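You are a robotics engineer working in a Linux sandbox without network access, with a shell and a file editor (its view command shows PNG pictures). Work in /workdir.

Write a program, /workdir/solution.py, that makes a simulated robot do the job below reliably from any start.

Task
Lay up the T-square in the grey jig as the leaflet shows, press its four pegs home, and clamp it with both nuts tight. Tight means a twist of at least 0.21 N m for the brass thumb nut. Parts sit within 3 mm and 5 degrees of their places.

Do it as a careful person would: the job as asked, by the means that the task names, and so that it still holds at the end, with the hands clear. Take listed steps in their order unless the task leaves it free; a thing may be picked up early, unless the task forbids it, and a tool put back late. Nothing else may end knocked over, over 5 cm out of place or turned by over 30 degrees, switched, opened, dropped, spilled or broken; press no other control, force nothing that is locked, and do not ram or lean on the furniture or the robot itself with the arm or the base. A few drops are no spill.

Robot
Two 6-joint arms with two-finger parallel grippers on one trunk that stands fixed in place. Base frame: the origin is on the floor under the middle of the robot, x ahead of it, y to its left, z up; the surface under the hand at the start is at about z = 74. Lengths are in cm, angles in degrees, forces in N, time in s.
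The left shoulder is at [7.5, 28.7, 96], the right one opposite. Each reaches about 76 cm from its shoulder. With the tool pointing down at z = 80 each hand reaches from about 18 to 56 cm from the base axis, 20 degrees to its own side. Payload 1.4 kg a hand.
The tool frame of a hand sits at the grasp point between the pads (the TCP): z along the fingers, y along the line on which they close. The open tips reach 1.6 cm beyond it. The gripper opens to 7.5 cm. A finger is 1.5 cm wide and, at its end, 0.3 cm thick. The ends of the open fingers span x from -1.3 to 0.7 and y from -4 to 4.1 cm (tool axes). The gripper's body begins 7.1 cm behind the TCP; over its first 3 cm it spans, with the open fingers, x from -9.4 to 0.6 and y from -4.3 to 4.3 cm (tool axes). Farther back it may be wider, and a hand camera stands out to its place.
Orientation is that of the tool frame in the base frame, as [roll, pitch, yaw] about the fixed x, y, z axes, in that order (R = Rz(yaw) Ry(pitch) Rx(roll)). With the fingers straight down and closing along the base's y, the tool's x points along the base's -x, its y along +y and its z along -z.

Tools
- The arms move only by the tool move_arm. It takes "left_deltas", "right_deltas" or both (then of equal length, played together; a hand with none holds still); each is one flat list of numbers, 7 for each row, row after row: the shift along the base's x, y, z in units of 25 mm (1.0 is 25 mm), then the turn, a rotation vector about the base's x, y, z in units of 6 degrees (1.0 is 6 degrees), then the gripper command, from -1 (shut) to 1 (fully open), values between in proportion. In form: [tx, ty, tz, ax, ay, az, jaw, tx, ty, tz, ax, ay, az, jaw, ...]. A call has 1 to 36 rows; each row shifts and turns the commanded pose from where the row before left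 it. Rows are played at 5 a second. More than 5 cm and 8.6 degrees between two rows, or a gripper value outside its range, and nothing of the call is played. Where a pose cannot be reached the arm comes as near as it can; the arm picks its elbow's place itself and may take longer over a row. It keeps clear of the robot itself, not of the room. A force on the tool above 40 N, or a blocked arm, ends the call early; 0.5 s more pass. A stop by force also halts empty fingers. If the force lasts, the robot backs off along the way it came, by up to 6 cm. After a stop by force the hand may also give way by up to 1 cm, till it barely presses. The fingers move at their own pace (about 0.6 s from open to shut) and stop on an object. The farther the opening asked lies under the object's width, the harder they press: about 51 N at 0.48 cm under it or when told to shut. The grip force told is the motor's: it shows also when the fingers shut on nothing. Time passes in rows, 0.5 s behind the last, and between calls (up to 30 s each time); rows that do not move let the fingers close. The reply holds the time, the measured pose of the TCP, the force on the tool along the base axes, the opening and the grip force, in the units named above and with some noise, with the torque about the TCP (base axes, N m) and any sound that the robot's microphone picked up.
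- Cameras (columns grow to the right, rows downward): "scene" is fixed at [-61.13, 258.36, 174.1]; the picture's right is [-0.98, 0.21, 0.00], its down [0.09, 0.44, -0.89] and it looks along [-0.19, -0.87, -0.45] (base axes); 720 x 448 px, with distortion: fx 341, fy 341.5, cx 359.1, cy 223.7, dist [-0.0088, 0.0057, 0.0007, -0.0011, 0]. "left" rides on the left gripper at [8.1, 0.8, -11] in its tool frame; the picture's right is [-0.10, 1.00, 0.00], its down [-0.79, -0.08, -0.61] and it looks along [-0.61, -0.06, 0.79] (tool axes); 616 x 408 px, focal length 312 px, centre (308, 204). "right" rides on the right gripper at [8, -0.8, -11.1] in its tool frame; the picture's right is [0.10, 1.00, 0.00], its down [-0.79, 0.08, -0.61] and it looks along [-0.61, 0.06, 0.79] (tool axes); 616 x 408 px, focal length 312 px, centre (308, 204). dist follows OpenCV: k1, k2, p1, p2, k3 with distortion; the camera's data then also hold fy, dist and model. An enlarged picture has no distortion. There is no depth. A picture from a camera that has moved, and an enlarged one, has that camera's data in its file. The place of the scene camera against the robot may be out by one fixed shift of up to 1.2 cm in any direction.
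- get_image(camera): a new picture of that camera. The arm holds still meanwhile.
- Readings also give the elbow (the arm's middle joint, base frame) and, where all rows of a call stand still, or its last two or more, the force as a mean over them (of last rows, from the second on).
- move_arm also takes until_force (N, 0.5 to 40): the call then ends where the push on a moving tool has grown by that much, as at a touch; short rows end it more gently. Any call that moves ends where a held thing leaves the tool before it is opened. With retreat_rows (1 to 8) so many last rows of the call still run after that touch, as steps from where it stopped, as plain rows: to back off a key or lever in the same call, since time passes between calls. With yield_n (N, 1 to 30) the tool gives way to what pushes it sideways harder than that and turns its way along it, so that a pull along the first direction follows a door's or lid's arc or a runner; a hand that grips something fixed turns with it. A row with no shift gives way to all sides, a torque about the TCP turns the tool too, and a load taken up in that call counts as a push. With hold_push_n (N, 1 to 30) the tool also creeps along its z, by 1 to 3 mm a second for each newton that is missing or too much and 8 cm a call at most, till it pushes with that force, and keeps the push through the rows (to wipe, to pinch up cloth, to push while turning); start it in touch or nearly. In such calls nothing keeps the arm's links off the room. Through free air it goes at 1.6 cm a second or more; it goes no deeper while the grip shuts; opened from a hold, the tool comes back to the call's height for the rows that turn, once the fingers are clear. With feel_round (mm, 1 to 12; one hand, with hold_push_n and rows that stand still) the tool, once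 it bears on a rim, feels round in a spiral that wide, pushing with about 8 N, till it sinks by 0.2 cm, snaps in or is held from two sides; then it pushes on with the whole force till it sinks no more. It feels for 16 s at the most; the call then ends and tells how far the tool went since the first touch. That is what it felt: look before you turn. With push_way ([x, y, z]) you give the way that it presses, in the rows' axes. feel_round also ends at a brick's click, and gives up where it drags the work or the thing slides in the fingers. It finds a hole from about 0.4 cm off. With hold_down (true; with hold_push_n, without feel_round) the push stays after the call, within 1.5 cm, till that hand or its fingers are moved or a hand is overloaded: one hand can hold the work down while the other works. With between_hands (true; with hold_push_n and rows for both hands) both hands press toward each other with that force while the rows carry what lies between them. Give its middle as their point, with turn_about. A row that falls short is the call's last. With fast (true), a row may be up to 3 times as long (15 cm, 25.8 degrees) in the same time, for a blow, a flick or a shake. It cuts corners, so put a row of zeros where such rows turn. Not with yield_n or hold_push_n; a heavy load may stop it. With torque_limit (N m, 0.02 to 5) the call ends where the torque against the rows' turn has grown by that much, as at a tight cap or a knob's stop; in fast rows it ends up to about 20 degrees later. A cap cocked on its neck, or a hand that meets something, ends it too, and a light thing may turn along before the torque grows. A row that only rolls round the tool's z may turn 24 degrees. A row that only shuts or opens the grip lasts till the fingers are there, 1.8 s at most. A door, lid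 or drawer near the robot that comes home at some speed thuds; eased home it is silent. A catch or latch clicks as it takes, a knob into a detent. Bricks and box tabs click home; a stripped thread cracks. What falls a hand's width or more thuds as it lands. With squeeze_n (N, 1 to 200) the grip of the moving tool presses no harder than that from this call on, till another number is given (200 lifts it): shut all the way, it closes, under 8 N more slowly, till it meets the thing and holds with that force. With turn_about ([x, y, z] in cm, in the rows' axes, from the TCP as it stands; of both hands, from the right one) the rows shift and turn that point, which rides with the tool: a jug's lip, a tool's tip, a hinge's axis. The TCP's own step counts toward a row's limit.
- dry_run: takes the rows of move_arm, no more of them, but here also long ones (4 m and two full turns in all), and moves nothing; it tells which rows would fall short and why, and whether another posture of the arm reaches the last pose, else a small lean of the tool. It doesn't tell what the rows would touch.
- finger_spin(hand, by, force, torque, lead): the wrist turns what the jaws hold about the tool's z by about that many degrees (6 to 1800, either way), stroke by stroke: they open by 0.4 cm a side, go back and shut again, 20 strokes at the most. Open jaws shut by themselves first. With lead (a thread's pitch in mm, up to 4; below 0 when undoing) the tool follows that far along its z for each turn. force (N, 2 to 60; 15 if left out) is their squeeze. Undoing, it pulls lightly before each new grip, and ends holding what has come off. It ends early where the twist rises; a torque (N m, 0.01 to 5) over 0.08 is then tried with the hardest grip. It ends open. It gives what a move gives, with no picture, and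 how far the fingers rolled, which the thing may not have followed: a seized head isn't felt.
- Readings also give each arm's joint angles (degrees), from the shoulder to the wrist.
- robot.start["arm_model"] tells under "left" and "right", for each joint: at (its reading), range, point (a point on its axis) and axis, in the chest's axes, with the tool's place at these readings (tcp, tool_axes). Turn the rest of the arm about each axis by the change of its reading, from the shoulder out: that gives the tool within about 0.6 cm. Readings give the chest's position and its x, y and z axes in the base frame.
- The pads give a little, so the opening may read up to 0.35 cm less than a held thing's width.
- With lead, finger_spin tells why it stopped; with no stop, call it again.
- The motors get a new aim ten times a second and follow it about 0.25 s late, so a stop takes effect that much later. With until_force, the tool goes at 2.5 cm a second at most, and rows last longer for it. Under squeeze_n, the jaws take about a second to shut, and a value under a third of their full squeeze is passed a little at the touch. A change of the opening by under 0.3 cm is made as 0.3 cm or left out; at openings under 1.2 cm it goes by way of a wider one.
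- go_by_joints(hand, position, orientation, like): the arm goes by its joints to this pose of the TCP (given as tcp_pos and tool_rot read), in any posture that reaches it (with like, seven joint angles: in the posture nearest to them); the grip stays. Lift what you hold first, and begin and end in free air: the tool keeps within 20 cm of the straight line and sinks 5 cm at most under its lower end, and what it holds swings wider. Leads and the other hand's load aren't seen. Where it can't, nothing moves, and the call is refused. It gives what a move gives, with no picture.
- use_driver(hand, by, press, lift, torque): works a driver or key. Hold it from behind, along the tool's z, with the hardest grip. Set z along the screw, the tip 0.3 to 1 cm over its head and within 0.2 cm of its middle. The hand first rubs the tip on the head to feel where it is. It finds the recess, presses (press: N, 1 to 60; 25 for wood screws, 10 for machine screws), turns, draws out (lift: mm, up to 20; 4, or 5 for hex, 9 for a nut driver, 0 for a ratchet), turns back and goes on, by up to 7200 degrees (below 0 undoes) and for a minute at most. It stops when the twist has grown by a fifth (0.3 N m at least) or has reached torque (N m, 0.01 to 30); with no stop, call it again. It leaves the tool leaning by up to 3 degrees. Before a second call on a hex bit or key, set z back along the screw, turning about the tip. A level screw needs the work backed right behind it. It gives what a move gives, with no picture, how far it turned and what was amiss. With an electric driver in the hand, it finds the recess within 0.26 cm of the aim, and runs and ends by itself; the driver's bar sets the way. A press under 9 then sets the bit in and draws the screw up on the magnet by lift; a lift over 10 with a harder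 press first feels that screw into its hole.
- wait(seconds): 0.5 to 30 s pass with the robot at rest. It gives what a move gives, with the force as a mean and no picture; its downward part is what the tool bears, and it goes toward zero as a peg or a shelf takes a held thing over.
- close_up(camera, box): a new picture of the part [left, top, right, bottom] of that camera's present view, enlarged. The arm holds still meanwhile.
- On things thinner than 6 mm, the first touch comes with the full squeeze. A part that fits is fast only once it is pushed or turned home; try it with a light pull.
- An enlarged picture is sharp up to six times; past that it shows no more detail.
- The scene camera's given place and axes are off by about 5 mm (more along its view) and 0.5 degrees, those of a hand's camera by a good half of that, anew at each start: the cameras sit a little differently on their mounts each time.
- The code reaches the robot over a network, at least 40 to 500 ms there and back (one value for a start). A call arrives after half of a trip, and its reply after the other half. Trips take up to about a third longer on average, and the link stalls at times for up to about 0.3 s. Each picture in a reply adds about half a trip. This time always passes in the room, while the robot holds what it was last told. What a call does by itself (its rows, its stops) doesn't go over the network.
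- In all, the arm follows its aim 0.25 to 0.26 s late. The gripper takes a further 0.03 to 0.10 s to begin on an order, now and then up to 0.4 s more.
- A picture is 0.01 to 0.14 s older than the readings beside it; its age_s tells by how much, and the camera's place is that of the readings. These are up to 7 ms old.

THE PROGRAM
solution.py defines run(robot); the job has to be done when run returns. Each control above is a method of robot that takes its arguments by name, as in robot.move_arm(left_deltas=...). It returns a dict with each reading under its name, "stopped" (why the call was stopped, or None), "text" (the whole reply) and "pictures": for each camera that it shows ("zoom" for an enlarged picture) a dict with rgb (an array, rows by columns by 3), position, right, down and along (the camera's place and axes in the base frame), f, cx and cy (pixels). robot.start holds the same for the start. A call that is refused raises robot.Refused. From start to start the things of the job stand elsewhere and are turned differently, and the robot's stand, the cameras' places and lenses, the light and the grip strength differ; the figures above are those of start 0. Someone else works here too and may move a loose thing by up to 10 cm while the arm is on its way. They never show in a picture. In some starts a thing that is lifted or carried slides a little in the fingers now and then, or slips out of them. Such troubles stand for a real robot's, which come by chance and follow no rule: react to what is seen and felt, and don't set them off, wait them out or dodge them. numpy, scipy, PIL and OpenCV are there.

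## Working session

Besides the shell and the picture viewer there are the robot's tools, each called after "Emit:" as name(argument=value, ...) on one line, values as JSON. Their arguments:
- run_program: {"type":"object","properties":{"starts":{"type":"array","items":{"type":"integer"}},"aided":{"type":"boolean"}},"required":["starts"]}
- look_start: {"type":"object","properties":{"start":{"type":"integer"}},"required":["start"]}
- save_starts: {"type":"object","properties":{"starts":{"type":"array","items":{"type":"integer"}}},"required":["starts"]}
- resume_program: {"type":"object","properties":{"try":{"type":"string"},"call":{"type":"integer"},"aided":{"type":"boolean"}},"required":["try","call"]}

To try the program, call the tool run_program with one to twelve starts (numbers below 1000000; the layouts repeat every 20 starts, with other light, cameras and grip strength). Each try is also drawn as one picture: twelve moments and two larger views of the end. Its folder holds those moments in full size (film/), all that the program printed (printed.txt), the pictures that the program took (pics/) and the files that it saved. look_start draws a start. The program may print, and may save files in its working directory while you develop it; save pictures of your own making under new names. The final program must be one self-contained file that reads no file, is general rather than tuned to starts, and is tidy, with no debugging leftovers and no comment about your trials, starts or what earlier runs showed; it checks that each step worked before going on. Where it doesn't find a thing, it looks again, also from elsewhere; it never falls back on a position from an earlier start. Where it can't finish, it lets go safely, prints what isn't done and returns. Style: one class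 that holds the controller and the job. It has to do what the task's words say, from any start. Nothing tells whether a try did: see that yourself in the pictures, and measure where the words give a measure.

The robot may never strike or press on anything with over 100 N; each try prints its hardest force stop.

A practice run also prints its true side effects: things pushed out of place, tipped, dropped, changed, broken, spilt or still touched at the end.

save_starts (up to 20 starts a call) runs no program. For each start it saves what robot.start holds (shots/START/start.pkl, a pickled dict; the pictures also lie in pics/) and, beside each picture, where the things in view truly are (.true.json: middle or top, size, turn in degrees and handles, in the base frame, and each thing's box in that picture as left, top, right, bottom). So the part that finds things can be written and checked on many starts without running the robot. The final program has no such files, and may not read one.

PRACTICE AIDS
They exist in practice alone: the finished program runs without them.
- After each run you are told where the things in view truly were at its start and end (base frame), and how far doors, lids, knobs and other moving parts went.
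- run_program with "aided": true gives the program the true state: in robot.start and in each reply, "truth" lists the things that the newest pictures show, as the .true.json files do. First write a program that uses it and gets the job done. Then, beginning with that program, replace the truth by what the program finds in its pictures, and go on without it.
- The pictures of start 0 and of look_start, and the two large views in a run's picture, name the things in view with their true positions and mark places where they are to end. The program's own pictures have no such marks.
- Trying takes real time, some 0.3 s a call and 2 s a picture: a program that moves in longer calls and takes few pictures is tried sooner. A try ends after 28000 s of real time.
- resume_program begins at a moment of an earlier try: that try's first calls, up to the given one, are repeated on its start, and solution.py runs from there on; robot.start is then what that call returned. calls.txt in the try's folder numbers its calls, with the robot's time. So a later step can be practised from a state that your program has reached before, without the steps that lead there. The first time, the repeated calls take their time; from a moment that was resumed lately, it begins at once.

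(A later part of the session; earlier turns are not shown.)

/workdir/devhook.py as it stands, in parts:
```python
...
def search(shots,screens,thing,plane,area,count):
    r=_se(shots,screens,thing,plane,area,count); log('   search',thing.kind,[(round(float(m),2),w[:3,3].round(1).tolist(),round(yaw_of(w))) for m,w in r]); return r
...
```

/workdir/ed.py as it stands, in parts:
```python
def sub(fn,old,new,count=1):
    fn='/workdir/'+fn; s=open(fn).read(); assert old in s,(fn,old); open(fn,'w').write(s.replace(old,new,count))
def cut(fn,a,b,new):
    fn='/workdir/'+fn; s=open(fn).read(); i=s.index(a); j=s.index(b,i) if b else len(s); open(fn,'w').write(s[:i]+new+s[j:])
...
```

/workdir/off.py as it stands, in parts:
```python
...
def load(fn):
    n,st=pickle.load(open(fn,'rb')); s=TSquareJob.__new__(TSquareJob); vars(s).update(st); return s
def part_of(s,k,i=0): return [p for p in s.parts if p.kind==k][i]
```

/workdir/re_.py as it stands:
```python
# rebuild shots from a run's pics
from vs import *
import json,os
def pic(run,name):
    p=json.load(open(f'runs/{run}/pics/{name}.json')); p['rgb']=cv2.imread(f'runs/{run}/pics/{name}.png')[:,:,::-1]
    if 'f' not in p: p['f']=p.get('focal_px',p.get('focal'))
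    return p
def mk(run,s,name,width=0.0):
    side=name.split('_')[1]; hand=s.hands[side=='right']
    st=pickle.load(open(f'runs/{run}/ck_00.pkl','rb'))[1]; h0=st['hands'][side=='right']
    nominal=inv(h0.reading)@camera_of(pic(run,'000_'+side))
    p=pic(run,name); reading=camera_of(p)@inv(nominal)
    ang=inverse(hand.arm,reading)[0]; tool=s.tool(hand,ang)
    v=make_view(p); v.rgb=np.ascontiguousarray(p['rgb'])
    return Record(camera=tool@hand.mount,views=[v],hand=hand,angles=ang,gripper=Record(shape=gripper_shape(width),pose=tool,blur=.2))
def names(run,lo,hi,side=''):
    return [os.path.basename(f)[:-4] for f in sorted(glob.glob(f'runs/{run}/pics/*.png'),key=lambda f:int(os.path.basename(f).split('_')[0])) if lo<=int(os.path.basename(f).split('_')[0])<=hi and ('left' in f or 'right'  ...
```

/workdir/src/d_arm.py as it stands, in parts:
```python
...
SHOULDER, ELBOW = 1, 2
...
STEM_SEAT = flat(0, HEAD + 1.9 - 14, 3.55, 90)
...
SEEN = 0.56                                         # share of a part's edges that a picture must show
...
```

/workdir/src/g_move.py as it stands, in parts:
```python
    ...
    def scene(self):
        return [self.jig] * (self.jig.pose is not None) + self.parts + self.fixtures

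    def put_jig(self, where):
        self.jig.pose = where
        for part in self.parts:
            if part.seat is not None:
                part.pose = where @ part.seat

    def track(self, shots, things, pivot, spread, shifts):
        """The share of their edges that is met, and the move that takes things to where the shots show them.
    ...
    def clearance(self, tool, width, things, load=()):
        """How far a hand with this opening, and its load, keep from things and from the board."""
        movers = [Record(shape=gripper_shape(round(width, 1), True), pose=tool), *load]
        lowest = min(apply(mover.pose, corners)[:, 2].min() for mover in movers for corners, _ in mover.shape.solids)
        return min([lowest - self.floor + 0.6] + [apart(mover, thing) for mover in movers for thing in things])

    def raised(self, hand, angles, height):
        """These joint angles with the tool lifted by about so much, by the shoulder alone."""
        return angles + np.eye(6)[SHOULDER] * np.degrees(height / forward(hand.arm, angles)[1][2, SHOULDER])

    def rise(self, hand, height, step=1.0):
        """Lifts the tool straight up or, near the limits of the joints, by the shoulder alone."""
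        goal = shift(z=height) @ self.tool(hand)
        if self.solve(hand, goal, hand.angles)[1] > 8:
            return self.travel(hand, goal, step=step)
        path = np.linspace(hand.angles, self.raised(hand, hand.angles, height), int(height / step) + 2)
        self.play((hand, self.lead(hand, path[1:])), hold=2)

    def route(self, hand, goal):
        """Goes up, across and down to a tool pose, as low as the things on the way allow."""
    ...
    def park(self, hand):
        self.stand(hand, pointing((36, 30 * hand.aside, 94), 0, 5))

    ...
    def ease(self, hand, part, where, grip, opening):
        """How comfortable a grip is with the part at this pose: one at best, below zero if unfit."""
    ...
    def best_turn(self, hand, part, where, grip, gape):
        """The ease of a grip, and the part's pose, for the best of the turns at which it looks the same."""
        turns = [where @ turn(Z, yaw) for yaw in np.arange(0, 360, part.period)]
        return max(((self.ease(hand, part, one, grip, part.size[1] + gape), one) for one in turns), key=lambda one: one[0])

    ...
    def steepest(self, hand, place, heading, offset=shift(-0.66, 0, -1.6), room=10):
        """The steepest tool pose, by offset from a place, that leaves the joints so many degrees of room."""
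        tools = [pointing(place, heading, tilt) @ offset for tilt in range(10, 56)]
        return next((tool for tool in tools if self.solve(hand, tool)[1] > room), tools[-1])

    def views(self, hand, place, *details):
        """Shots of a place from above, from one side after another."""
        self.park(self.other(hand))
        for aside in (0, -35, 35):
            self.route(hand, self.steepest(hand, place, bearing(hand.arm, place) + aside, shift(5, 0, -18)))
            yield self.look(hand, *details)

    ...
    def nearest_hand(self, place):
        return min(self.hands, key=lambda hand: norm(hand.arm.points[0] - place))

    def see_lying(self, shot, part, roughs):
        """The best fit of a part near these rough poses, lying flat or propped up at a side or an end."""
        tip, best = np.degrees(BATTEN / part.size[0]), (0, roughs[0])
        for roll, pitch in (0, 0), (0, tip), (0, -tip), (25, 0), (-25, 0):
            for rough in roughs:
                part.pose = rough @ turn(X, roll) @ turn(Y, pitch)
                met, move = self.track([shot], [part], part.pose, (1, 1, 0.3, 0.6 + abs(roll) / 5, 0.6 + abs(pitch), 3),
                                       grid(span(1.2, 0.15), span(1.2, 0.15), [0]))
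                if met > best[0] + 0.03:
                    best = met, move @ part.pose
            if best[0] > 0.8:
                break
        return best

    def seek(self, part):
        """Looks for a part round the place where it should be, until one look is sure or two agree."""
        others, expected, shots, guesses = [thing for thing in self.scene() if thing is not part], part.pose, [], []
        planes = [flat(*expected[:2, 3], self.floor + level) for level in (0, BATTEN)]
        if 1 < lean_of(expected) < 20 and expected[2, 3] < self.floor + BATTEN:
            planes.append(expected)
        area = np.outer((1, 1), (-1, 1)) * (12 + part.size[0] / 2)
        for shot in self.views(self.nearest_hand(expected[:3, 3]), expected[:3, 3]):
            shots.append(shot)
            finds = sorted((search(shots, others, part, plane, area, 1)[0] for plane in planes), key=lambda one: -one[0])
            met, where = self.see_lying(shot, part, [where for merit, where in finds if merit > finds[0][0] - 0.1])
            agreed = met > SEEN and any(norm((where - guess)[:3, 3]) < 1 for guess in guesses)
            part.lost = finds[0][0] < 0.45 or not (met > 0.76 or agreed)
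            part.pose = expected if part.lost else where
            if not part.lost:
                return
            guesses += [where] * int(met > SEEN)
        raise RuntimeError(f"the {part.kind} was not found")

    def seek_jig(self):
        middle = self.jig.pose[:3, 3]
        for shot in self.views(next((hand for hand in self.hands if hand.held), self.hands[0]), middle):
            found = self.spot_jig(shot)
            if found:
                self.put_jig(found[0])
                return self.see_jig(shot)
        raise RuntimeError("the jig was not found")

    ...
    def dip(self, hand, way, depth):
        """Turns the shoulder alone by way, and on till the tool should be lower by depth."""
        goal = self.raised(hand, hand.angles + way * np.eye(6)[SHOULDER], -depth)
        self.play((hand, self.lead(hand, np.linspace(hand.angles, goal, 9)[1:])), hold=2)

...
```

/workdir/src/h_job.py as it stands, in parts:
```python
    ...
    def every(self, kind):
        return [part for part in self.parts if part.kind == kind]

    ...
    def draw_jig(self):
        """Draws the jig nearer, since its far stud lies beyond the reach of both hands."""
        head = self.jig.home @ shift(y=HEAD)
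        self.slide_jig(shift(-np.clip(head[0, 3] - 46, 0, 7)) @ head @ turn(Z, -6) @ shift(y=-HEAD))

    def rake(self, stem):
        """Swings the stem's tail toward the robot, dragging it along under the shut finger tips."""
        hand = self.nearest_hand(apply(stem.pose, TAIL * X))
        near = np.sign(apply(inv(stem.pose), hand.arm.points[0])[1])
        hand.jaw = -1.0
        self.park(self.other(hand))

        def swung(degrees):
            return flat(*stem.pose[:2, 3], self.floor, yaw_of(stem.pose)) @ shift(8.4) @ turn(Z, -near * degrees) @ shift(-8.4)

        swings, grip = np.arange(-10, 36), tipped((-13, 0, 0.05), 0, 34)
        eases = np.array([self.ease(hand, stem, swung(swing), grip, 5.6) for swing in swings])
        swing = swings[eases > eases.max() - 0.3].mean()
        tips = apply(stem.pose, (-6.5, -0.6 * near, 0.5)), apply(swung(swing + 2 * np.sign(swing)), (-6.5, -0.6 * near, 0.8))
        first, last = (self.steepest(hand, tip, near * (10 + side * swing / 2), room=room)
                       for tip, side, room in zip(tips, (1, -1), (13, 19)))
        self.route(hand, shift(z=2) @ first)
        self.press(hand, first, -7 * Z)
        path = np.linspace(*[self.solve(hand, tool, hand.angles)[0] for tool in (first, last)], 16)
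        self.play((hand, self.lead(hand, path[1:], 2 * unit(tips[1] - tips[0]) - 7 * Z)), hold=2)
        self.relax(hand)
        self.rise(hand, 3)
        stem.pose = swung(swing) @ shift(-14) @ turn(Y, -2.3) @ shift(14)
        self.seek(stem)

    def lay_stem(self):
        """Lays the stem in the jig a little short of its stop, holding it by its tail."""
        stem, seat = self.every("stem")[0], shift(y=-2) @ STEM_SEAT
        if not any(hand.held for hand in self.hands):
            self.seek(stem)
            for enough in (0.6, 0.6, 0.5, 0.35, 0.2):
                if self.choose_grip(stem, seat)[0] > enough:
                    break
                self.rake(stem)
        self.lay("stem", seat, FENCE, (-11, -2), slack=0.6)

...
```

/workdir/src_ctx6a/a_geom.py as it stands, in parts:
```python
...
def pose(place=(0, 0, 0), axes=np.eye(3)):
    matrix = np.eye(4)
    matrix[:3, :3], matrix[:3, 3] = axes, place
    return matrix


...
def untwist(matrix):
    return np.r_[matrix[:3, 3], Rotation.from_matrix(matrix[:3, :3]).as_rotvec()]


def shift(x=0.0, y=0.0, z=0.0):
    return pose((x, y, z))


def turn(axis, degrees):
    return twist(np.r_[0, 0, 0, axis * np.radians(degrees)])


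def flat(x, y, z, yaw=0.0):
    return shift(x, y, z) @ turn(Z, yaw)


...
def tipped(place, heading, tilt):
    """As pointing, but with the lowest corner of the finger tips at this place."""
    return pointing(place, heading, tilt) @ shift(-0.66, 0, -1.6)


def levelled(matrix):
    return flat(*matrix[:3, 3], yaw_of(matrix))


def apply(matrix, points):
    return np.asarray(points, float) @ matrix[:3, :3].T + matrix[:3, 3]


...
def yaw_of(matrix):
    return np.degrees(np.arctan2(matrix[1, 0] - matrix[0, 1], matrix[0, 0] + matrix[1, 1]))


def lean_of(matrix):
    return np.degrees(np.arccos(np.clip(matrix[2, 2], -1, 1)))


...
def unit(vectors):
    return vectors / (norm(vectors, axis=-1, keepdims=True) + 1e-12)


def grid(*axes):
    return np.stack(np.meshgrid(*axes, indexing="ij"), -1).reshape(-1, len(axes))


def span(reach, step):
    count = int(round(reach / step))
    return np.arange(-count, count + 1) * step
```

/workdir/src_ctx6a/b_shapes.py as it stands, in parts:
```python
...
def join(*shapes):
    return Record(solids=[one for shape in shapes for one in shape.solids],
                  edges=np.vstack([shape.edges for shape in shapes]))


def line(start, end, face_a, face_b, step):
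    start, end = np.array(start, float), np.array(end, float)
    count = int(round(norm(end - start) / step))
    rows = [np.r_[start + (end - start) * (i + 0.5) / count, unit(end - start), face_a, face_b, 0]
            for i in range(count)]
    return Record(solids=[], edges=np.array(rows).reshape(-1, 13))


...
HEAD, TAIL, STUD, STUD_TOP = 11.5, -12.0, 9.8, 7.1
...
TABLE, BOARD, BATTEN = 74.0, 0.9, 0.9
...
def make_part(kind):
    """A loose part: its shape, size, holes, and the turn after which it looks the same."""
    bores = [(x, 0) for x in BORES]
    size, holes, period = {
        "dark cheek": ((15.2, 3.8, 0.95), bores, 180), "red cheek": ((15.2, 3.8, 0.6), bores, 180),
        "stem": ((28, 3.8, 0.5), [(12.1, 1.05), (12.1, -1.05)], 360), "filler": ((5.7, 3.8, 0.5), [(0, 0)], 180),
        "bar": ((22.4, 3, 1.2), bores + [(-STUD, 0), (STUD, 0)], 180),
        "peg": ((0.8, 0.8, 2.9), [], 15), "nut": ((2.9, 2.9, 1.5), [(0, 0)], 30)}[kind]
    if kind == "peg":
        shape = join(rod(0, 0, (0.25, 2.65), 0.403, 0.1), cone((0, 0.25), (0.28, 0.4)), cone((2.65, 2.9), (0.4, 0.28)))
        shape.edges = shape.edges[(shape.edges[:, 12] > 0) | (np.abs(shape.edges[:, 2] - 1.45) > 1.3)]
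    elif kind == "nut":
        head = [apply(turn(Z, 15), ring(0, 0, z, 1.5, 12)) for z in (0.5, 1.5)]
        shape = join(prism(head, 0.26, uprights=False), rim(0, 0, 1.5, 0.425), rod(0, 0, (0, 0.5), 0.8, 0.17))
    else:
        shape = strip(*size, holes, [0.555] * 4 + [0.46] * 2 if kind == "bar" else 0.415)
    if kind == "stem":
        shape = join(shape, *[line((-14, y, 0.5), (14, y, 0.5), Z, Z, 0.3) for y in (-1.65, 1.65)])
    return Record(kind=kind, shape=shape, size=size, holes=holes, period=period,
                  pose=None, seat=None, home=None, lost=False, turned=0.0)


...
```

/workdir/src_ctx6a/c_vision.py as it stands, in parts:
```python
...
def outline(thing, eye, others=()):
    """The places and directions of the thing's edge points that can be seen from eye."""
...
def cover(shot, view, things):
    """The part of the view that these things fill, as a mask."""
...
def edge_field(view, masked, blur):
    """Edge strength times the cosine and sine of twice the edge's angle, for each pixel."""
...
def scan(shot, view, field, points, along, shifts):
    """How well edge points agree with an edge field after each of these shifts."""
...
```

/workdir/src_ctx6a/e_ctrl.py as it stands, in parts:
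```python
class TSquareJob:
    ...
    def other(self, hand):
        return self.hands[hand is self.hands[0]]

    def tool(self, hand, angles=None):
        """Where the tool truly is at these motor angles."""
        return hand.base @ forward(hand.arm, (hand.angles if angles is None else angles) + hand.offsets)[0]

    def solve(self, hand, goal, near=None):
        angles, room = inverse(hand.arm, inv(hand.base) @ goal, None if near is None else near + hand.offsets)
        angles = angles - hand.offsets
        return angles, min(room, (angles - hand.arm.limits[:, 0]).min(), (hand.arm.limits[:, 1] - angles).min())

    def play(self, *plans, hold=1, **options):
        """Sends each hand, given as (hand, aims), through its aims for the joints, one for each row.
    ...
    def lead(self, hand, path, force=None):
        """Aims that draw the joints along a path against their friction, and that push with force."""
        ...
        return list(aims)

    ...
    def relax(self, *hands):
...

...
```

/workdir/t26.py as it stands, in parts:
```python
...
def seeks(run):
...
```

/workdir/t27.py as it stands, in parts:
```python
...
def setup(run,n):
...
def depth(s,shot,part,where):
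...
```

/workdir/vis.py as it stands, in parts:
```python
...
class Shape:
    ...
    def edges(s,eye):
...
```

```bash
cd /workdir; cp -r src src_ctx7a; cat > e1.py <<'P'
from ed import *
sub(B,"""        shape = join(shape, *[line((-14, y, 0.5), (14, y, 0.5), Z, Z, 0.3) for y in (-1.65, 1.65)])
""","""        shape = join(shape, *[line((-14, y, 0.5), (14, y, 0.5), Z, Z, 0.3) for y in (-1.65, 1.65)])
        telling = np.abs(shape.edges[:, 3]) < 0.8
        shape.edges = np.repeat(shape.edges, 1 + 3 * telling, axis=0)      # its ends and holes count fourfold
""")
cut(G,"        tip, best = np.degrees(BATTEN / part.size[0]), (0, roughs[0])","    def seek(self, part):","""        tip, fits = np.degrees(BATTEN / part.size[0]), []
        for (roll, pitch), rough in itertools.product([(0, 0), (0, tip), (0, -tip), (25, 0), (-25, 0)], roughs):
            part.pose = rough @ turn(X, roll) @ turn(Y, pitch)
            met, move = self.track([shot], [part], part.pose, (1, 1, 0.3, 0.6 + abs(roll) / 5, 0.6 + abs(pitch), 3),
                                   grid(span(1.2, 0.15), span(1.2, 0.15), [0]))
            fits.append((met - 0.002 * (abs(roll) + abs(pitch)), move @ part.pose))
        return max(fits, key=lambda fit: fit[0])

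""")
P
cat ed.py; python e1.py; cat > t28.py <<'P'
from t27 import *
import sys
for st in map(int,sys.argv[1].split(',')):
    run=f'050_start{st}'
    for ns,l in seeks(run)[:2]:
        print(st,l)
        for n in ns:
            s,shot,stem,f=setup(run,n); stem.shape=make_part('stem').shape
            exp=stem.pose; others=[t for t in s.scene() if t is not stem]; t0=time.time()
            planes=[flat(*exp[:2,3],s.floor+lv) for lv in (0,BATTEN)]; area=np.outer((1,1),(-1,1))*26
            finds=sorted((search([shot],others,stem,pl,area,1)[0] for pl in planes),key=lambda o:-o[0])
            _t=s.track; ms=[]
            def tr(*a):
                r=_t(*a); ms.append((round(float(r[0]),2),round(float((r[1]@a[2])[2,3]),1))); return r
            s.track=tr
            met,w=s.see_lying(shot,stem,[w for m,w in finds if m>finds[0][0]-.1]); s.track=_t
            print('    ',n,round(met,2),w[:3,3],round(yaw_of(w),1),untwist(inv(levelled(w))@w)[3:5]*57.3,round(depth(s,shot,stem,w)[0],2),round(time.time()-t0),' '.join(f'{a}@{b}' for a,b in ms))
P
python t28.py 20,22,23,24,25,26 > o1.txt & python t28.py 27,28,29,30,31,32 > o2.txt; wait; cat o1.txt o2.txt | cut -c1-200
```

```text
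def sub(fn,old,new,count=1):
    fn='/workdir/'+fn; s=open(fn).read(); assert old in s,(fn,old); open(fn,'w').write(s.replace(old,new,count))
def cut(fn,a,b,new):
    fn='/workdir/'+fn; s=open(fn).read(); i=s.index(a); j=s.index(b,i) if b else len(s); open(fn,'w').write(s[:i]+new+s[j:])
A,B,C,D,E,F,G,H=('src/'+n+'.py' for n in 'a_geom b_shapes c_vision d_arm e_ctrl f_survey g_move h_job'.split())
20   seek stem [70.35 -6.75 75.8 ] 89.0 -> [70.81 -6.54 76.04] 88.7 0.4
     88 0.72 [70.75 -6.58 76.  ] 89.6 [ 0.64 -0.33] 1.09 5 0.72@76.0 0.65@74.8 0.72@76.0 0.63@74.9 0.72@75.9 0.72@75.8 0.71@76.0 0.66@74.9 0.57@76.1 0.59@75.2
     91 0.75 [70.75 -6.55 76.08] 88.8 [0.21 0.04] 1.15 5 0.69@75.0 0.75@76.1 0.68@76.0 0.75@76.1 0.69@75.1 0.75@76.1 0.76@76.1 0.76@76.1 0.55@74.8 0.53@75.7
20   seek stem [67.27 -5.68 75.46] 63.7 -> [68.5  -6.34 75.95] 89.4 17.3
     100 0.82 [68.58 -6.38 75.88] 89.7 [-18.7  -0.3] 1.18 3 0.57@76.1 0.59@76.5 0.61@76.6 0.87@75.9 0.87@75.9
22   seek stem [70.95 -9.75 75.8 ] 87.0 -> [71.59 -9.45 76.15] 86.5 0.6
     121 0.61 [71.27 -9.6  75.98] 87.2 [0.12 0.04] 0.99 5 0.61@76.0 0.6@75.9 0.61@76.0 0.54@74.9 0.59@76.0 0.58@75.8 0.6@76.0 0.59@76.0 0.43@76.1 0.52@74.9
     124 0.66 [71.58 -9.46 76.15] 86.6 [-0.58  0.13] 1.1 5 0.66@76.2 0.59@75.1 0.64@76.1 0.64@76.1 0.54@76.4 0.58@75.2 0.62@76.2 0.62@76.2 0.45@75.9 0.48@74.9
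22   seek stem [68.02 -8.42 75.46] 61.0 -> [69.76 -9.27 75.63] 88.7 29.3
     133 0.69 [69.49 -9.11 75.88] 87.5 [-26.33  -0.21] 1.01 3 0.49@75.9 0.52@76.5 0.49@76.8 0.68@76.0 0.74@75.9
23   seek stem [71.1 -7.5 75.8] 89.0 -> [71.47 -7.39 76.03] 88.5 0.3
     92 0.73 [71.43 -7.37 75.88] 89.2 [ 0.74 -0.26] 1.09 5 0.73@75.9 0.66@75.0 0.73@76.0 0.66@74.9 0.74@75.8 0.66@75.0 0.65@74.9 0.66@74.8 0.69@76.3 0.65@75.1
     95 0.79 [71.43 -7.4  76.05] 88.6 [0.13 0.21] 1.18 5 0.72@75.0 0.79@76.1 0.7@76.0 0.76@76.1 0.74@75.2 0.78@76.1 0.71@76.1 0.71@76.1 0.55@74.7 0.49@75.7
23   seek stem [67.8  -6.45 75.46] 62.5 -> [68.89 -7.03 75.81] 89.0 16.4
     104 0.87 [68.97 -7.05 75.74] 89.3 [-17.61  -0.19] 1.22 3 0.61@76.0 0.64@76.3 0.67@76.4 0.91@75.8 0.92@75.7
24   seek stem [70.5  -8.25 75.8 ] 88.0 -> [70.91 -8.23 75.95] 87.8 0.2
     88 0.76 [70.99 -8.12 76.02] 87.9 [-0.03  0.2 ] 1.05 5 0.74@75.9 0.68@74.9 0.76@76.0 0.62@74.7 0.76@76.0 0.68@74.9 0.7@75.9 0.7@75.9 0.66@76.4 0.63@75.3
     91 0.78 [70.88 -8.23 75.96] 87.8 [0.15 0.14] 1.17 4 0.72@75.0 0.78@76.0 0.74@75.9 0.78@76.0 0.72@75.1 0.78@76.0 0.78@76.0 0.79@76.0 0.54@74.6 0.51@75.6
24   seek stem [67.38 -7.32 75.46] 62.8 -> [69.17 -7.59 75.3 ] 86.6 14.7
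     100 0.87 [69.53 -7.66 76.09] 88.3 [-24.21  -0.02] 1.17 5 0.57@76.1 0.46@73.9 0.6@76.5 0.44@74.0 0.58@77.0 0.47@73.9 0.51@75.5 0.54@72.6 0.92@76.1 0.44@74.0
25   seek stem [70.05 -8.1  75.8 ] 89.0 -> [70.65 -7.83 76.17] 88.4 1.4
     105 0.7 [70.5  -7.97 76.02] 88.6 [0.15 0.02] 1.06 5 0.7@76.0 0.64@74.9 0.7@76.0 0.7@75.9 0.7@76.0 0.64@75.0 0.7@76.0 0.69@76.0 0.64@76.3 0.53@75.1
     108 0.73 [70.65 -7.79 76.09] 88.0 [0.01 0.12] 1.17 5 0.72@76.1 0.73@76.1 0.72@76.1 0.72@76.2 0.66@75.0 0.72@76.2 0.69@76.1 0.69@76.2 0.55@74.5 0.49@75.4
25   seek stem [67.05 -6.92 75.46] 62.9 -> [67.59 -7.23 75.86] 88.5 13.6
     117 0.79 [67.58 -7.23 75.86] 88.4 [-13.6    0.09] 1.17 3 0.61@75.9 0.62@76.3 0.59@76.2 0.84@75.9 0.83@75.8
26   seek stem [69.3 -8.1 75.8] 89.0 -> [70.33 -7.55 76.28] 87.5 0.4
     94 0.74 [70.18 -7.67 76.09] 88.4 [ 0.36 -0.2 ] 1.07 4 0.67@75.3 0.74@76.1 0.62@74.8 0.74@76.1 0.66@75.0 0.72@76.0 0.69@76.1 0.7@76.1 0.66@75.5 0.66@75.9
     97 0.76 [70.28 -7.57 76.31] 87.7 [0.2  0.15] 1.14 4 0.67@74.9 0.76@76.3 0.71@76.2 0.76@76.3 0.68@75.0 0.76@76.3 0.77@76.3 0.77@76.3 0.6@75.2 0.64@76.4
26   seek stem [66.81 -6.62 75.46] 62.5 -> [67.42 -6.82 76.02] 88.2 13.5
     106 0.85 [67.43 -6.83 76.  ] 88.3 [-13.68  -0.  ] 1.22 3 0.65@76.1 0.65@76.3 0.63@76.4 0.9@76.0 0.89@76.0
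27   seek stem [71.4 -9.  75.8] 88.0 -> [71.61 -8.87 76.11] 87.1 1.2
     86 0.7 [71.57 -8.89 75.94] 87.5 [ 0.57 -0.27] 1.08 5 0.7@75.9 0.65@74.9 0.7@75.9 0.63@74.8 0.7@75.9 0.64@74.7 0.7@76.0 0.64@74.8 0.66@76.3 0.56@75.1
     89 0.76 [71.63 -8.85 76.09] 87.0 [-0.98 -0.04] 1.13 4 0.71@75.1 0.76@76.1 0.7@75.3 0.76@76.1 0.68@75.1 0.75@76.1 0.75@76.1 0.75@76.1 0.55@74.8 0.58@75.6
27   seek stem [68.09 -7.92 75.46] 62.1 -> [69.97 -8.42 74.82] 85.4 12.6
     98 0.46 [ 85.48 -22.46  75.65] 170.2 [ 0.39 -2.14] 0.39 5 0.46@75.3 0.46@74.6 0.38@75.4 0.41@74.6 0.47@75.7 0.46@74.9 0.41@75.3 0.41@74.7 0.36@75.0 0.38@74.2
     101 0.76 [70.06 -8.44 74.75] 85.5 [12.67  1.15] 0.51 4 0.5@76.0 0.51@75.9 0.5@76.5 0.49@75.5 0.49@75.8 0.5@74.7 0.81@74.8 0.73@74.6 0.75@76.1 0.78@76.0
28   seek stem [69.9  -7.95 75.8 ] 89.0 -> [72.2  -7.12 75.36] 88.2 1.4
     91 0.6 [72.53 -7.95 74.29] -90.2 [-18.87   1.14] 0.6 5 0.54@75.5 0.54@75.3 0.54@75.6 0.53@75.3 0.53@75.6 0.51@75.2 0.43@75.9 0.46@75.1 0.62@74.5 0.65@74.3
     94 0.68 [70.87 -7.45 76.22] 87.7 [-0.36  0.16] 1.11 5 0.63@75.2 0.68@76.2 0.66@76.2 0.67@76.2 0.62@75.1 0.67@76.2 0.66@76.3 0.66@76.3 0.53@74.5 0.48@75.8
28   seek stem [68.1  -5.91 75.46] 58.7 -> [68.26 -6.82 75.55] 89.6 23.7
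     103 0.68 [67.95 -6.67 75.84] 88.3 [-21.22  -0.33] 1.04 3 0.54@76.1 0.57@76.3 0.56@76.5 0.69@76.0 0.73@75.8
29   seek stem [70.2 -8.7 75.8] 88.0 -> [70.81 -8.47 76.04] 87.7 0.2
     94 0.65 [70.65 -8.57 75.98] 88.3 [ 0.51 -0.08] 1.06 5 0.65@76.0 0.59@74.8 0.65@76.0 0.59@74.8 0.65@75.9 0.59@74.9 0.65@76.0 0.65@76.0 0.59@76.4 0.51@75.2
     97 0.71 [70.79 -8.47 76.05] 87.7 [-0.05  0.16] 1.16 5 0.64@74.9 0.71@76.0 0.65@75.4 0.71@76.0 0.65@75.2 0.71@76.1 0.65@76.0 0.67@76.1 0.52@74.5 0.45@75.7
29   seek stem [67.22 -7.52 75.46] 62.2 -> [69.43 -8.04 75.8 ] 89.9 28.8
     106 0.76 [69.24 -7.9  75.98] 88.7 [-28.    -0.44] 1.12 5 0.55@76.1 0.41@73.9 0.58@77.0 0.39@74.3 0.57@76.9 0.42@74.6 0.78@76.1 0.5@72.9 0.81@76.0 0.39@74.2
30   seek stem [69.6  -6.75 75.8 ] 89.0 -> [70.12 -6.55 76.17] 88.9 0.2
     88 0.71 [70.08 -6.59 76.13] 89.7 [ 0.36 -0.17] 1.1 5 0.71@76.1 0.61@74.8 0.64@75.6 0.61@74.9 0.7@76.0 0.61@74.8 0.69@76.1 0.62@74.6 0.64@76.5 0.54@75.2
     91 0.75 [70.08 -6.55 76.19] 89.0 [-0.1   0.19] 1.16 4 0.68@75.1 0.75@76.2 0.72@76.2 0.74@76.2 0.68@75.1 0.75@76.2 0.69@76.2 0.69@76.2 0.52@74.4 0.5@75.9
30   seek stem [66.58 -5.7  75.46] 63.9 -> [67.28 -5.75 75.89] 90.2 15.7
     100 0.78 [67.23 -5.74 75.95] 90.1 [-15.26  -0.37] 1.2 3 0.64@76.1 0.63@76.3 0.62@76.3 0.83@76.0 0.83@75.9
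31   seek stem [70.05 -6.6  75.8 ] 89.0 -> [70.63 -6.42 76.27] 88.3 0.4
     91 0.67 [70.58 -6.41 76.15] 89.7 [ 0.51 -0.45] 1.06 5 0.61@74.9 0.67@76.2 0.66@76.0 0.58@75.6 0.61@74.9 0.66@76.1 0.6@75.3 0.67@76.2 0.6@74.9 0.56@76.3
     94 0.75 [70.62 -6.42 76.28] 88.2 [-0.34  0.34] 1.14 4 0.74@76.4 0.68@75.1 0.76@76.3 0.68@75.4 0.73@76.3 0.69@75.1 0.47@76.4 0.47@76.3 0.51@75.9 0.53@74.5
31   seek stem [67.1  -5.53 75.46] 63.3 -> [67.76 -5.57 75.76] 90.4 18.2
     103 0.74 [67.58 -5.51 75.95] 89.5 [-14.08   0.14] 1.15 3 0.63@76.1 0.65@76.3 0.63@76.5 0.79@75.9 0.78@75.8
32   seek stem [72.  -6.9 75.8] 89.0 -> [73.67 -5.6  75.18] 89.4 0.1
     95 0.78 [72.65 -6.74 76.08] 90.2 [ 0.75 -0.5 ] 1.06 4 0.71@75.2 0.77@76.1 0.68@74.6 0.79@76.1 0.73@74.9 0.78@76.0 0.68@75.1 0.75@76.1 0.59@75.4 0.68@76.3
32   seek stem [69.42 -4.4  75.46] 58.9 -> [71.17 -6.79 74.75] 89.6 15.9
     104 0.89 [71.09 -6.76 76.05] 90.3 [-24.39  -1.23] 1.2 4 0.57@76.3 0.46@75.2 0.6@76.7 0.52@76.2 0.63@76.3 0.55@75.5 0.92@75.3 0.94@74.0 0.94@76.1 0.94@76.0
```

```bash
cd /workdir; cat > t29.py <<'P'
from re_ import *
for run,p in (('050_start22',(71.59,-9.45,76.15,86.5)),('050_start20',(70.8,-6.55,76.05,88.8)),('050_start32',(72.6,-6.7,76.1,89.5)),('050_start30',(70.1,-6.55,76.17,89))):
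    s=load(f'runs/{run}/ck_03.pkl'); stem=part_of(s,'stem'); hand=s.hands[1]; base=flat(*p); near=1
    print(run,s.jig.pose[:3,3],yaw_of(s.jig.pose))
    seat=shift(y=-2)@STEM_SEAT
    print('  seat ease',[(t,round(float(s.best_turn(hand,stem,s.jig.pose@seat,tipped((-13,0,.05),0,t),.8)[0]),2)) for t in range(10,46,4)])
    for d in range(18,44,3):
        stem.pose=base@shift(8.4)@turn(Z,-d)@turn(Y,-2.3)@shift(-8.4)
        row=[]
        for t in range(18,46,4):
            g=tipped((-13,0,.05),0,t); tool=stem.pose@g; a,room=s.solve(hand,tool)
            row.append(f'{t}:{a[2]:.0f}/{room:.0f}/{s.clearance(tool,5.6,[x for x in s.scene() if x is not stem]):.1f}')
        print('  ',d,apply(stem.pose,[-14,0,0]),' '.join(row))
P
python t29.py
```

```text
050_start22 [46.68 -9.12 75.03] -8.691716978312751
  seat ease [(10, 1.0), (14, 1.0), (18, 1.0), (22, 1.0), (26, 1.0), (30, 1.0), (34, 1.0), (38, 1.0), (42, 1.0)]
   18 [ 63.9  -21.89  75.25] 18:14/-15/1.0 22:14/-13/1.0 26:14/-10/1.0 30:14/-7/1.0 34:14/-4/1.0 38:30/12/1.0 42:38/20/0.2
   21 [ 62.82 -21.43  75.25] 18:14/-12/1.0 22:14/-8/1.0 26:14/-5/1.0 30:30/12/1.0 34:40/22/1.0 38:47/29/1.0 42:52/34/0.2
   24 [ 61.77 -20.92  75.25] 18:14/-8/1.0 22:14/-4/1.0 26:35/17/1.0 30:45/27/1.0 34:52/34/1.0 38:57/39/1.0 42:62/44/0.2
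   27 [ 60.74 -20.35  75.25] 18:14/-4/1.0 22:37/19/1.0 26:47/29/0.9 30:54/36/0.7 34:60/42/0.7 38:66/48/0.6 42:71/51/0.5
   30 [ 59.75 -19.73  75.25] 18:35/17/0.2 22:46/28/0.2 26:55/37/0.2 30:62/44/0.1 34:68/50/0.1 38:73/55/-0.0 42:77/53/-0.2
   33 [ 58.79 -19.06  75.25] 18:44/26/-0.5 22:54/36/-0.5 26:61/43/-0.5 30:68/50/-0.6 34:74/56/-0.6 38:79/59/-0.6 42:83/56/-0.6
   36 [ 57.87 -18.34  75.25] 18:51/33/-0.8 22:59/41/-0.8 26:67/49/-0.8 30:73/55/-0.8 34:79/61/-0.8 38:84/61/-0.8 42:89/58/-0.9
   39 [ 56.98 -17.57  75.25] 18:56/38/-0.9 22:64/46/-0.8 26:71/53/-0.9 30:78/60/-0.9 34:83/65/-0.9 38:88/63/-0.8 42:93/61/-0.9
   42 [ 56.14 -16.75  75.25] 18:60/42/-0.9 22:68/50/-0.8 26:75/57/-0.9 30:81/63/-0.9 34:87/68/-0.9 38:92/66/-0.8 42:97/63/-0.9
050_start20 [46.19 -6.73 75.06] -6.350337723433202
  seat ease [(10, 1.0), (14, 1.0), (18, 1.0), (22, 1.0), (26, 1.0), (30, 1.0), (34, 1.0), (38, 1.0), (42, 1.0)]
   18 [ 63.62 -19.29  75.15] 18:14/-16/0.9 22:14/-13/0.9 26:14/-11/0.9 30:14/-8/0.9 34:14/-4/0.9 38:27/9/0.9 42:37/19/0.1
   21 [ 62.52 -18.87  75.15] 18:14/-13/0.9 22:14/-9/0.9 26:14/-5/0.9 30:27/9/0.9 34:38/20/0.9 38:45/27/0.9 42:51/33/0.1
   24 [ 61.45 -18.4   75.15] 18:14/-9/0.9 22:14/-4/0.9 26:33/15/0.9 30:43/25/0.9 34:50/32/0.9 38:56/38/0.9 42:62/44/0.1
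   27 [ 60.4  -17.88  75.15] 18:14/-4/0.7 22:34/16/0.7 26:45/27/0.7 30:53/35/0.6 34:59/41/0.5 38:65/47/0.4 42:70/52/0.3
   30 [ 59.38 -17.3   75.15] 18:32/14/0.0 22:45/27/-0.0 26:53/35/-0.1 30:60/42/-0.1 34:67/49/-0.2 38:72/54/-0.2 42:77/55/-0.3
   33 [ 58.4  -16.66  75.15] 18:42/24/-0.7 22:52/34/-0.8 26:60/42/-0.8 30:67/49/-0.8 34:73/55/-0.8 38:78/60/-0.8 42:83/57/-0.8
   36 [ 57.44 -15.98  75.15] 18:49/31/-0.8 22:58/40/-0.8 26:65/47/-0.9 30:72/54/-0.9 34:78/60/-0.8 38:83/62/-0.8 42:88/59/-0.9
   39 [ 56.53 -15.25  75.15] 18:54/36/-0.8 22:63/45/-0.8 26:70/52/-0.9 30:76/58/-0.9 34:82/64/-0.9 38:87/65/-0.9 42:92/62/-0.9
   42 [ 55.65 -14.47  75.15] 18:58/40/-0.8 22:67/49/-0.8 26:74/56/-0.9 30:80/62/-0.9 34:86/67/-0.9 38:91/67/-0.8 42:96/65/-0.9
050_start32 [47.42 -7.03 74.96] -6.339770813596834
  seat ease [(10, 1.0), (14, 1.0), (18, 1.0), (22, 1.0), (26, 1.0), (30, 1.0), (34, 1.0), (38, 1.0), (42, 1.0)]
   18 [ 65.57 -19.53  75.2 ] 18:15/-23/1.0 22:15/-20/1.0 26:15/-17/1.0 30:15/-15/1.0 34:15/-12/1.0 38:15/-10/1.0 42:15/-7/0.1
   21 [ 64.47 -19.12  75.2 ] 18:15/-19/1.0 22:15/-16/1.0 26:15/-13/1.0 30:15/-10/1.0 34:15/-6/1.0 38:18/-0/1.0 42:34/16/0.1
   24 [ 63.39 -18.67  75.2 ] 18:15/-15/1.0 22:15/-12/1.0 26:15/-8/1.0 30:15/-4/1.0 34:33/15/1.0 38:43/25/1.0 42:50/32/0.1
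   27 [ 62.34 -18.15  75.2 ] 18:15/-12/1.0 22:15/-7/1.0 26:21/3/1.0 30:38/20/1.0 34:47/29/1.0 38:54/36/0.9 42:60/42/0.8
   30 [ 61.31 -17.59  75.2 ] 18:15/-8/0.5 22:22/4/0.5 26:40/22/0.5 30:49/31/0.4 34:57/39/0.4 38:63/45/0.2 42:68/50/0.1
   33 [ 60.32 -16.96  75.2 ] 18:15/-4/-0.2 22:38/20/-0.2 26:49/31/-0.3 30:57/39/-0.3 34:64/46/-0.3 38:70/52/-0.3 42:75/56/-0.4
   36 [ 59.36 -16.29  75.2 ] 18:33/15/-0.8 22:47/29/-0.8 26:56/38/-0.8 30:64/46/-0.8 34:70/52/-0.8 38:76/58/-0.8 42:81/58/-0.9
   39 [ 58.44 -15.57  75.2 ] 18:42/24/-0.9 22:53/35/-0.8 26:62/44/-0.9 30:69/51/-0.9 34:75/57/-0.9 38:81/63/-0.8 42:86/61/-0.9
   42 [ 57.55 -14.8   75.2 ] 18:48/30/-0.9 22:58/40/-0.8 26:67/49/-0.9 30:74/56/-0.9 34:80/62/-0.9 38:85/66/-0.8 42:90/64/-0.9
050_start30 [45.05 -6.73 75.03] -6.4111119688688785
  seat ease [(10, 1.0), (14, 1.0), (18, 1.0), (22, 1.0), (26, 1.0), (30, 1.0), (34, 1.0), (38, 1.0), (42, 1.0)]
   18 [ 62.96 -19.31  75.27] 18:14/-14/1.1 22:14/-11/1.1 26:14/-8/1.1 30:14/-5/1.1 34:25/7/1.1 38:36/18/1.1 42:42/24/0.2
   21 [ 61.86 -18.9   75.27] 18:14/-10/1.1 22:14/-7/1.1 26:20/2/1.1 30:35/17/1.1 34:44/26/1.1 38:50/32/1.0 42:55/37/0.2
   24 [ 60.79 -18.44  75.27] 18:14/-6/1.1 22:26/8/1.1 26:40/22/1.1 30:48/30/1.1 34:55/37/1.1 38:60/42/1.0 42:65/47/0.2
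   27 [ 59.74 -17.91  75.27] 18:26/8/1.1 22:41/23/1.1 26:50/32/1.0 30:57/39/0.9 34:63/45/0.8 38:68/50/0.8 42:73/53/0.7
   30 [ 58.72 -17.34  75.27] 18:39/21/0.4 22:49/31/0.3 26:57/39/0.3 30:64/46/0.2 34:70/52/0.2 38:75/57/0.1 42:79/55/0.1
   33 [ 57.73 -16.71  75.27] 18:47/29/-0.3 22:56/38/-0.4 26:64/46/-0.4 30:70/52/-0.5 34:75/57/-0.5 38:81/60/-0.5 42:85/57/-0.6
   36 [ 56.78 -16.03  75.27] 18:53/35/-0.8 22:62/44/-0.8 26:69/51/-0.8 30:75/57/-0.8 34:80/62/-0.8 38:86/62/-0.8 42:90/59/-0.9
   39 [ 55.86 -15.3   75.27] 18:58/40/-0.9 22:66/48/-0.8 26:73/55/-0.9 30:79/61/-0.9 34:85/67/-0.9 38:90/64/-0.8 42:94/62/-0.9
   42 [ 54.98 -14.52  75.27] 18:62/44/-0.9 22:70/52/-0.8 26:77/59/-0.9 30:83/65/-0.9 34:88/69/-0.9 38:94/67/-0.8 42:98/65/-0.9
```

```bash
cd /workdir; cat > e2.py <<'P'
from ed import *
cut(G,"    def see_lying(self, shot, part, roughs):","    def seek_jig(self):",'''    def see_lying(self, shot, part, roughs):
        """The merit and pose of the best fit of a part near these rough poses, flat or propped up at a side or an end."""
        view, tip, fits = shot.views[0], np.degrees(BATTEN / part.size[0]), [(0, roughs[0])]
        field = edge_field(view, cover(shot, view, [shot.gripper]), 1.0)
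        for (roll, pitch), rough in itertools.product([(0, 0), (0, tip), (0, -tip), (25, 0), (-25, 0)], roughs):
            part.pose = rough @ turn(X, roll) @ turn(Y, pitch)
            met, move = self.track([shot], [part], part.pose, (1, 1, 0.4, 0.6 + abs(roll) / 5, 0.6 + abs(pitch), 3),
                                   grid(span(1.2, 0.15), span(1.2, 0.15), [0]))
            part.pose = move @ part.pose
            if met > SEEN:
                edges = outline(part, shot.camera[:3, 3], self.scene() + [shot.gripper])
                fits.append((scan(shot, view, field, *edges, np.zeros((1, 3)))[0] - 0.001 * abs(roll), part.pose))
        return max(fits, key=lambda fit: fit[0])

    def seek(self, part):
        """Looks for a part round the place where it should be, until one look is sure or two agree."""
        others, expected, shots, guesses = [thing for thing in self.scene() if thing is not part], part.pose, [], []
        planes = [flat(*expected[:2, 3], self.floor + level) for level in (0.2, BATTEN + 0.2)]
        if 1 < lean_of(expected) < 20 and expected[2, 3] < self.floor + BATTEN + 0.2:
            planes.append(expected)
        area = np.outer((1, 1), (-1, 1)) * (12 + part.size[0] / 2)
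        for shot in self.views(self.nearest_hand(expected[:3, 3]), expected[:3, 3]):
            shots.append(shot)
            finds = sorted((search(shots, others, part, plane, area, 1)[0] for plane in planes), key=lambda one: -one[0])
            merit, where = self.see_lying(shot, part, [where for merit, where in finds if merit > finds[0][0] - 0.15])
            part.lost = merit < (0.33 if any(norm((where - guess)[:3, 3]) < 1 for guess in guesses) else 0.47)
            part.pose = expected if part.lost else where
            if not part.lost:
                return
            guesses += [where] * int(merit > 0.33)
        raise RuntimeError(f"the {part.kind} was not found")

''')
cut(H,"    def rake(self, stem):","    def lay_stem(self):",'''    def rake(self, stem):
        """Hooks the shut finger tips behind the stem's tail and swings it about its head, toward the robot."""
        hand = self.nearest_hand(apply(stem.pose, TAIL * X))
        near = np.sign(apply(inv(stem.pose), hand.arm.points[0])[1])
        board = np.clip(apply(stem.pose, 8.4 * X)[2] - BATTEN, self.floor, self.floor + 0.5)
        hand.jaw = -1.0
        self.park(self.other(hand))

        def swung(degrees):
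            head = flat(*apply(stem.pose, 8.4 * X)[:2], board + BATTEN, yaw_of(stem.pose) - near * degrees)
            return head @ turn(Y, -2.3) @ shift(-8.4)

        swings, grip = np.arange(-15, 45), tipped((-13, 0, 0.05), 0, 34)
        eases = np.array([self.ease(hand, stem, swung(swing), grip, 5.6) for swing in swings])
        swing = swings[eases > eases.max() - 0.3].mean()
        behind = -near * (1 if swing > 0 else -1)
        tips = apply(stem.pose, (-11, behind * 4.0, 0)) - 0.35 * Z, apply(swung(swing), (-11, behind * 2.3, 0)) - 0.6 * Z
        first, last = (self.solve(hand, self.steepest(hand, tip, 5 * near, room=room))[0] for tip, room in zip(tips, (11, 20)))
        self.route(hand, self.tool(hand, self.raised(hand, first, 3)))
        self.dip(hand, (first - hand.angles)[SHOULDER], 0)
        self.play((hand, self.lead(hand, np.linspace(first, last, 24)[1:], 1.5 * unit(tips[1] - tips[0]))), hold=2)
        self.relax(hand)
        self.rise(hand, 3)
        stem.pose = swung(swing)
        self.seek(stem)

''')
sub(H,"turn(Z, -6)","turn(Z, -9)")
P
python e2.py; cat > t28.py <<'P'
from t27 import *
import sys
for st in map(int,sys.argv[1].split(',')):
    run=f'050_start{st}'
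    for ns,l in seeks(run)[:6:2]:
        print(st,l.split('->')[1])
        for n in ns:
            s,shot,stem,f=setup(run,n); stem.shape=make_part('stem').shape
            exp=stem.pose; others=[t for t in s.scene() if t is not stem]; t0=time.time()
            planes=[flat(*exp[:2,3],s.floor+lv) for lv in (.2,BATTEN+.2)]; area=np.outer((1,1),(-1,1))*26
            finds=sorted((search([shot],others,stem,pl,area,1)[0] for pl in planes),key=lambda o:-o[0])
            met,w=s.see_lying(shot,stem,[w for m,w in finds if m>finds[0][0]-.15])
            print('    ',n,round(met,2),w[:3,3],round(yaw_of(w),1),untwist(inv(levelled(w))@w)[3:5]*57.3,round(depth(s,shot,stem,w)[0],2))
P
python t28.py 20,22,24,27 > o1.txt & python t28.py 28,29,31,32 > o2.txt; wait; cat o1.txt o2.txt | cut -c1-200
```

```text
20  [70.81 -6.54 76.04] 88.7 0.4
     88 0.62 [70.8  -6.61 75.96] 90.0 [ 0.57 -0.66] 1.09
     91 0.65 [70.74 -6.56 76.08] 88.9 [ 0.22 -0.  ] 1.15
20  [68.23 -6.3  75.85] 89.1 16.1
     109 0.62 [68.32 -6.33 75.77] 89.5 [-17.62  -0.23] 1.17
20  [67.54 -6.25 75.74] 89.9 13.4
     127 0.62 [67.57 -6.25 75.72] 89.9 [-13.48   0.04] 1.17
22  [71.59 -9.45 76.15] 86.5 0.6
     121 0.56 [71.25 -9.59 75.99] 87.1 [0.14 0.11] 0.98
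     124 0.63 [71.61 -9.47 76.15] 86.6 [-0.62  0.16] 1.1
22  [69.   -9.06 75.48] 88.4 23.8
     142 0.54 [68.63 -8.85 75.88] 86.8 [-13.43   0.14] 1.02
22  [68.94 -9.21 75.84] 86.2 14.6
     160 0.55 [68.9  -8.94 75.84] 85.0 [-13.98  -0.55] 1.04
     163 0.55 [68.96 -9.11 75.84] 85.4 [-14.55  -1.1 ] 1.02
24  [70.91 -8.23 75.95] 87.8 0.2
     88 0.6 [71.09 -8.2  75.88] 88.8 [ 0.57 -0.73] 1.06
     91 0.66 [70.97 -8.2  75.94] 87.4 [-0.19  0.43] 1.17
24  [69.08 -7.67 75.68] 88.1 19.7
     109 0.63 [69.16 -7.69 75.62] 88.4 [-21.4   -0.12] 1.19
24  [68.61 -7.59 75.9 ] 88.3 16.6
     127 0.64 [68.61 -7.58 75.9 ] 88.2 [-16.69   0.18] 1.2
27  [71.61 -8.87 76.11] 87.1 1.2
     86 0.63 [71.61 -8.92 75.91] 87.8 [ 0.5  -0.58] 1.08
     89 0.65 [71.71 -8.79 76.03] 86.3 [-0.79  0.44] 1.14
27  [66.6  -8.03 75.3 ] 81.3 0.1
     110 0.65 [66.69 -8.06 75.21] 81.7 [-0.08 -0.38] 1.18
27  [65.71 -7.99 75.04] 78.1 0.2
     128 0.66 [65.7  -7.99 75.05] 78.2 [-0.02 -0.31] 1.19
28  [72.2  -7.12 75.36] 88.2 1.4
     91 0.33 [72.42 -7.92 74.39] -90.8 [-18.87   0.74] 0.6
     94 0.64 [70.87 -7.46 76.23] 87.8 [-0.46  0.17] 1.11
28  [68.2  -6.77 75.53] 89.8 23.1
     112 0.56 [67.79 -6.56 75.97] 88.1 [-12.54   0.05] 1.05
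28  [67.54 -6.33 75.76] 89.3 19.5
     130 0.56 [67.42 -6.29 75.92] 89.0 [-11.66   0.03] 1.05
29  [70.81 -8.47 76.04] 87.7 0.2
     94 0.62 [70.69 -8.6  75.95] 88.7 [ 0.43 -0.38] 1.06
     97 0.66 [70.8  -8.46 76.05] 87.6 [-0.07  0.24] 1.16
29  [68.11 -7.65 75.46] 89.5 19.9
     115 0.61 [67.75 -7.43 75.85] 87.3 [-13.74   0.18] 1.14
29  [65.07 -7.43 75.13] 80.8 1.7
     133 0.65 [64.91 -7.34 75.35] 79.8 [-0.11 -0.18] 1.17
31  [70.63 -6.42 76.27] 88.3 0.4
     91 0.61 [70.65 -6.45 76.08] 90.4 [ 0.47 -0.98] 1.06
     94 0.66 [70.49 -6.5  76.36] 89.2 [-0.43 -0.3 ] 1.15
31  [67.75 -5.66 75.53] 92.4 19.4
     112 0.61 [67.36 -5.46 75.92] 90.1 [-13.37   0.03] 1.15
31  [64.35 -5.23 75.44] 78.7 0.2
     130 0.64 [64.42 -5.24 75.35] 79.1 [-0.15 -0.45] 1.15
32  [73.67 -5.6  75.18] 89.4 0.1
     95 0.6 [72.54 -6.71 76.13] 89.5 [ 0.99 -0.25] 1.07
32  [65.55 -5.55 76.18] 62.6 1.0
     113 0.67 [65.65 -5.53 76.06] 62.9 [-1.   -1.23] 1.18
32  [67.65 -6.45 75.82] 65.1 2.8
     131 0.67 [67.67 -6.46 75.8 ] 65.2 [-0.24 -2.96] 1.28
```

```bash
cd /workdir; cat > t23.py <<'P'
from re_ import *
for run,p in (('050_start22',flat(71.59,-9.45,76.15,86.5)),('050_start32',flat(72.6,-6.7,76.1,89.5)),('050_start30',flat(68.5,-6,75.8,75)@turn(Y,-2.3)),('050_start30',flat(65,-4,75.8,50)@turn(Y,-2.3))):
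    s=load(f'runs/{run}/ck_03.pkl'); stem=part_of(s,'stem'); stem.pose=p
    head=s.jig.pose@shift(y=HEAD); s.put_jig(head@turn(Z,-3)@shift(y=-HEAD))
    s.park=s.seek=s.relax=s.rise=s.dip=lambda *a:None
    def route(h,g): h.angles=s.solve(h,g)[0]; print('route',h.angles)
    s.route=route; s.play=lambda *a,**k:None
    def lead(h,path,f):
        for a in path[::4]:
            t=s.tool(h,a); print(a,apply(t,[.66,0,1.6]),round(180-lean_of(t)),round(s.clearance(t,0,[s.jig]+s.every('filler')+s.every('peg')),2), round(apply(t,[10,0,-11.3])[2],1))
        return []
    s.lead=lead
    s.rake(stem); print(stem.pose[:3,3],yaw_of(stem.pose))
P
python t23.py
```

```text
route [10.38 79.85 29.41 16.6  91.4   9.32]
[10.51 81.97 29.93 17.48 91.42  9.47] [ 74.51 -20.57  75.69] 49 1.39 77.1
[11.01 80.16 32.15 20.91 91.49 10.04] [ 72.86 -20.19  75.31] 45 1.01 77.8
[11.51 78.36 34.36 24.34 91.57 10.61] [ 71.12 -19.85  75.02] 41 0.71 78.5
[12.01 76.55 36.58 27.78 91.64 11.18] [ 69.29 -19.55  74.82] 38 0.52 79.4
[12.51 74.74 38.79 31.21 91.72 11.75] [ 67.39 -19.3   74.73] 34 0.42 80.3
[13.01 72.94 41.01 34.64 91.79 12.32] [ 65.41 -19.09  74.73] 30 0.43 81.3
[67.91 -8.33 75.81] 59.99999999999999
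route [12.01 86.26 20.39 18.64 96.94  6.5 ]
[12.14 88.22 21.09 19.62 96.92  6.68] [ 76.1  -17.63  75.62] 54 1.32 75.7
[12.64 85.76 24.17 23.37 96.84  7.42] [ 74.4  -17.25  75.19] 50 0.89 76.4
[13.14 83.3  27.25 27.13 96.76  8.15] [ 72.56 -16.94  74.87] 45 0.52 77.3
[13.64 80.85 30.32 30.88 96.68  8.88] [ 70.58 -16.68  74.67] 41 0.37 78.3
[14.14 78.39 33.4  34.63 96.6   9.62] [ 68.48 -16.48  74.6 ] 37 0.29 79.4
[14.64 75.93 36.48 38.39 96.52 10.35] [ 66.27 -16.35  74.65] 32 0.35 80.6
[68.54 -5.61 75.76] 60.5
route [13.04 76.72 30.19 29.41 96.51  7.14]
[13.15 79.17 30.54 29.8  96.51  7.27] [ 69.27 -17.57  74.98] 38 0.68 79.5
[13.58 78.07 32.15 31.23 96.51  7.78] [ 68.26 -17.24  74.88] 36 0.58 79.9
[14.02 76.96 33.76 32.65 96.52  8.29] [ 67.23 -16.94  74.81] 34 0.51 80.4
[14.46 75.85 35.37 34.08 96.52  8.81] [ 66.17 -16.65  74.76] 32 0.46 80.8
[14.89 74.74 36.99 35.51 96.52  9.32] [ 65.1  -16.38  74.74] 30 0.44 81.3
[15.33 73.64 38.6  36.94 96.53  9.83] [ 64.   -16.14  74.75] 28 0.45 81.8
[66.67 -5.27 75.8 ] 61.50000000000001
route [23.33 71.32 33.55 57.21 95.8  18.53]
[23.14 74.52 33.74 56.79 95.83 18.32] [55.06 -9.99 74.99] 12 -0.76 85.6
[22.37 74.13 34.7  54.98 95.93 17.5 ] [ 55.79 -10.57  74.92] 14 -0.21 85.3
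[21.61 73.75 35.66 53.17 96.04 16.68] [ 56.52 -11.17  74.86] 15 0.31 85.0
[20.85 73.37 36.62 51.36 96.15 15.86] [ 57.24 -11.79  74.82] 16 0.52 84.7
[20.08 72.99 37.58 49.55 96.25 15.04] [ 57.95 -12.43  74.79] 17 0.49 84.4
[19.32 72.61 38.53 47.74 96.36 14.22] [ 58.64 -13.08  74.76] 18 0.46 84.1
[66.33 -4.91 75.8 ] 61.00000000000001
```

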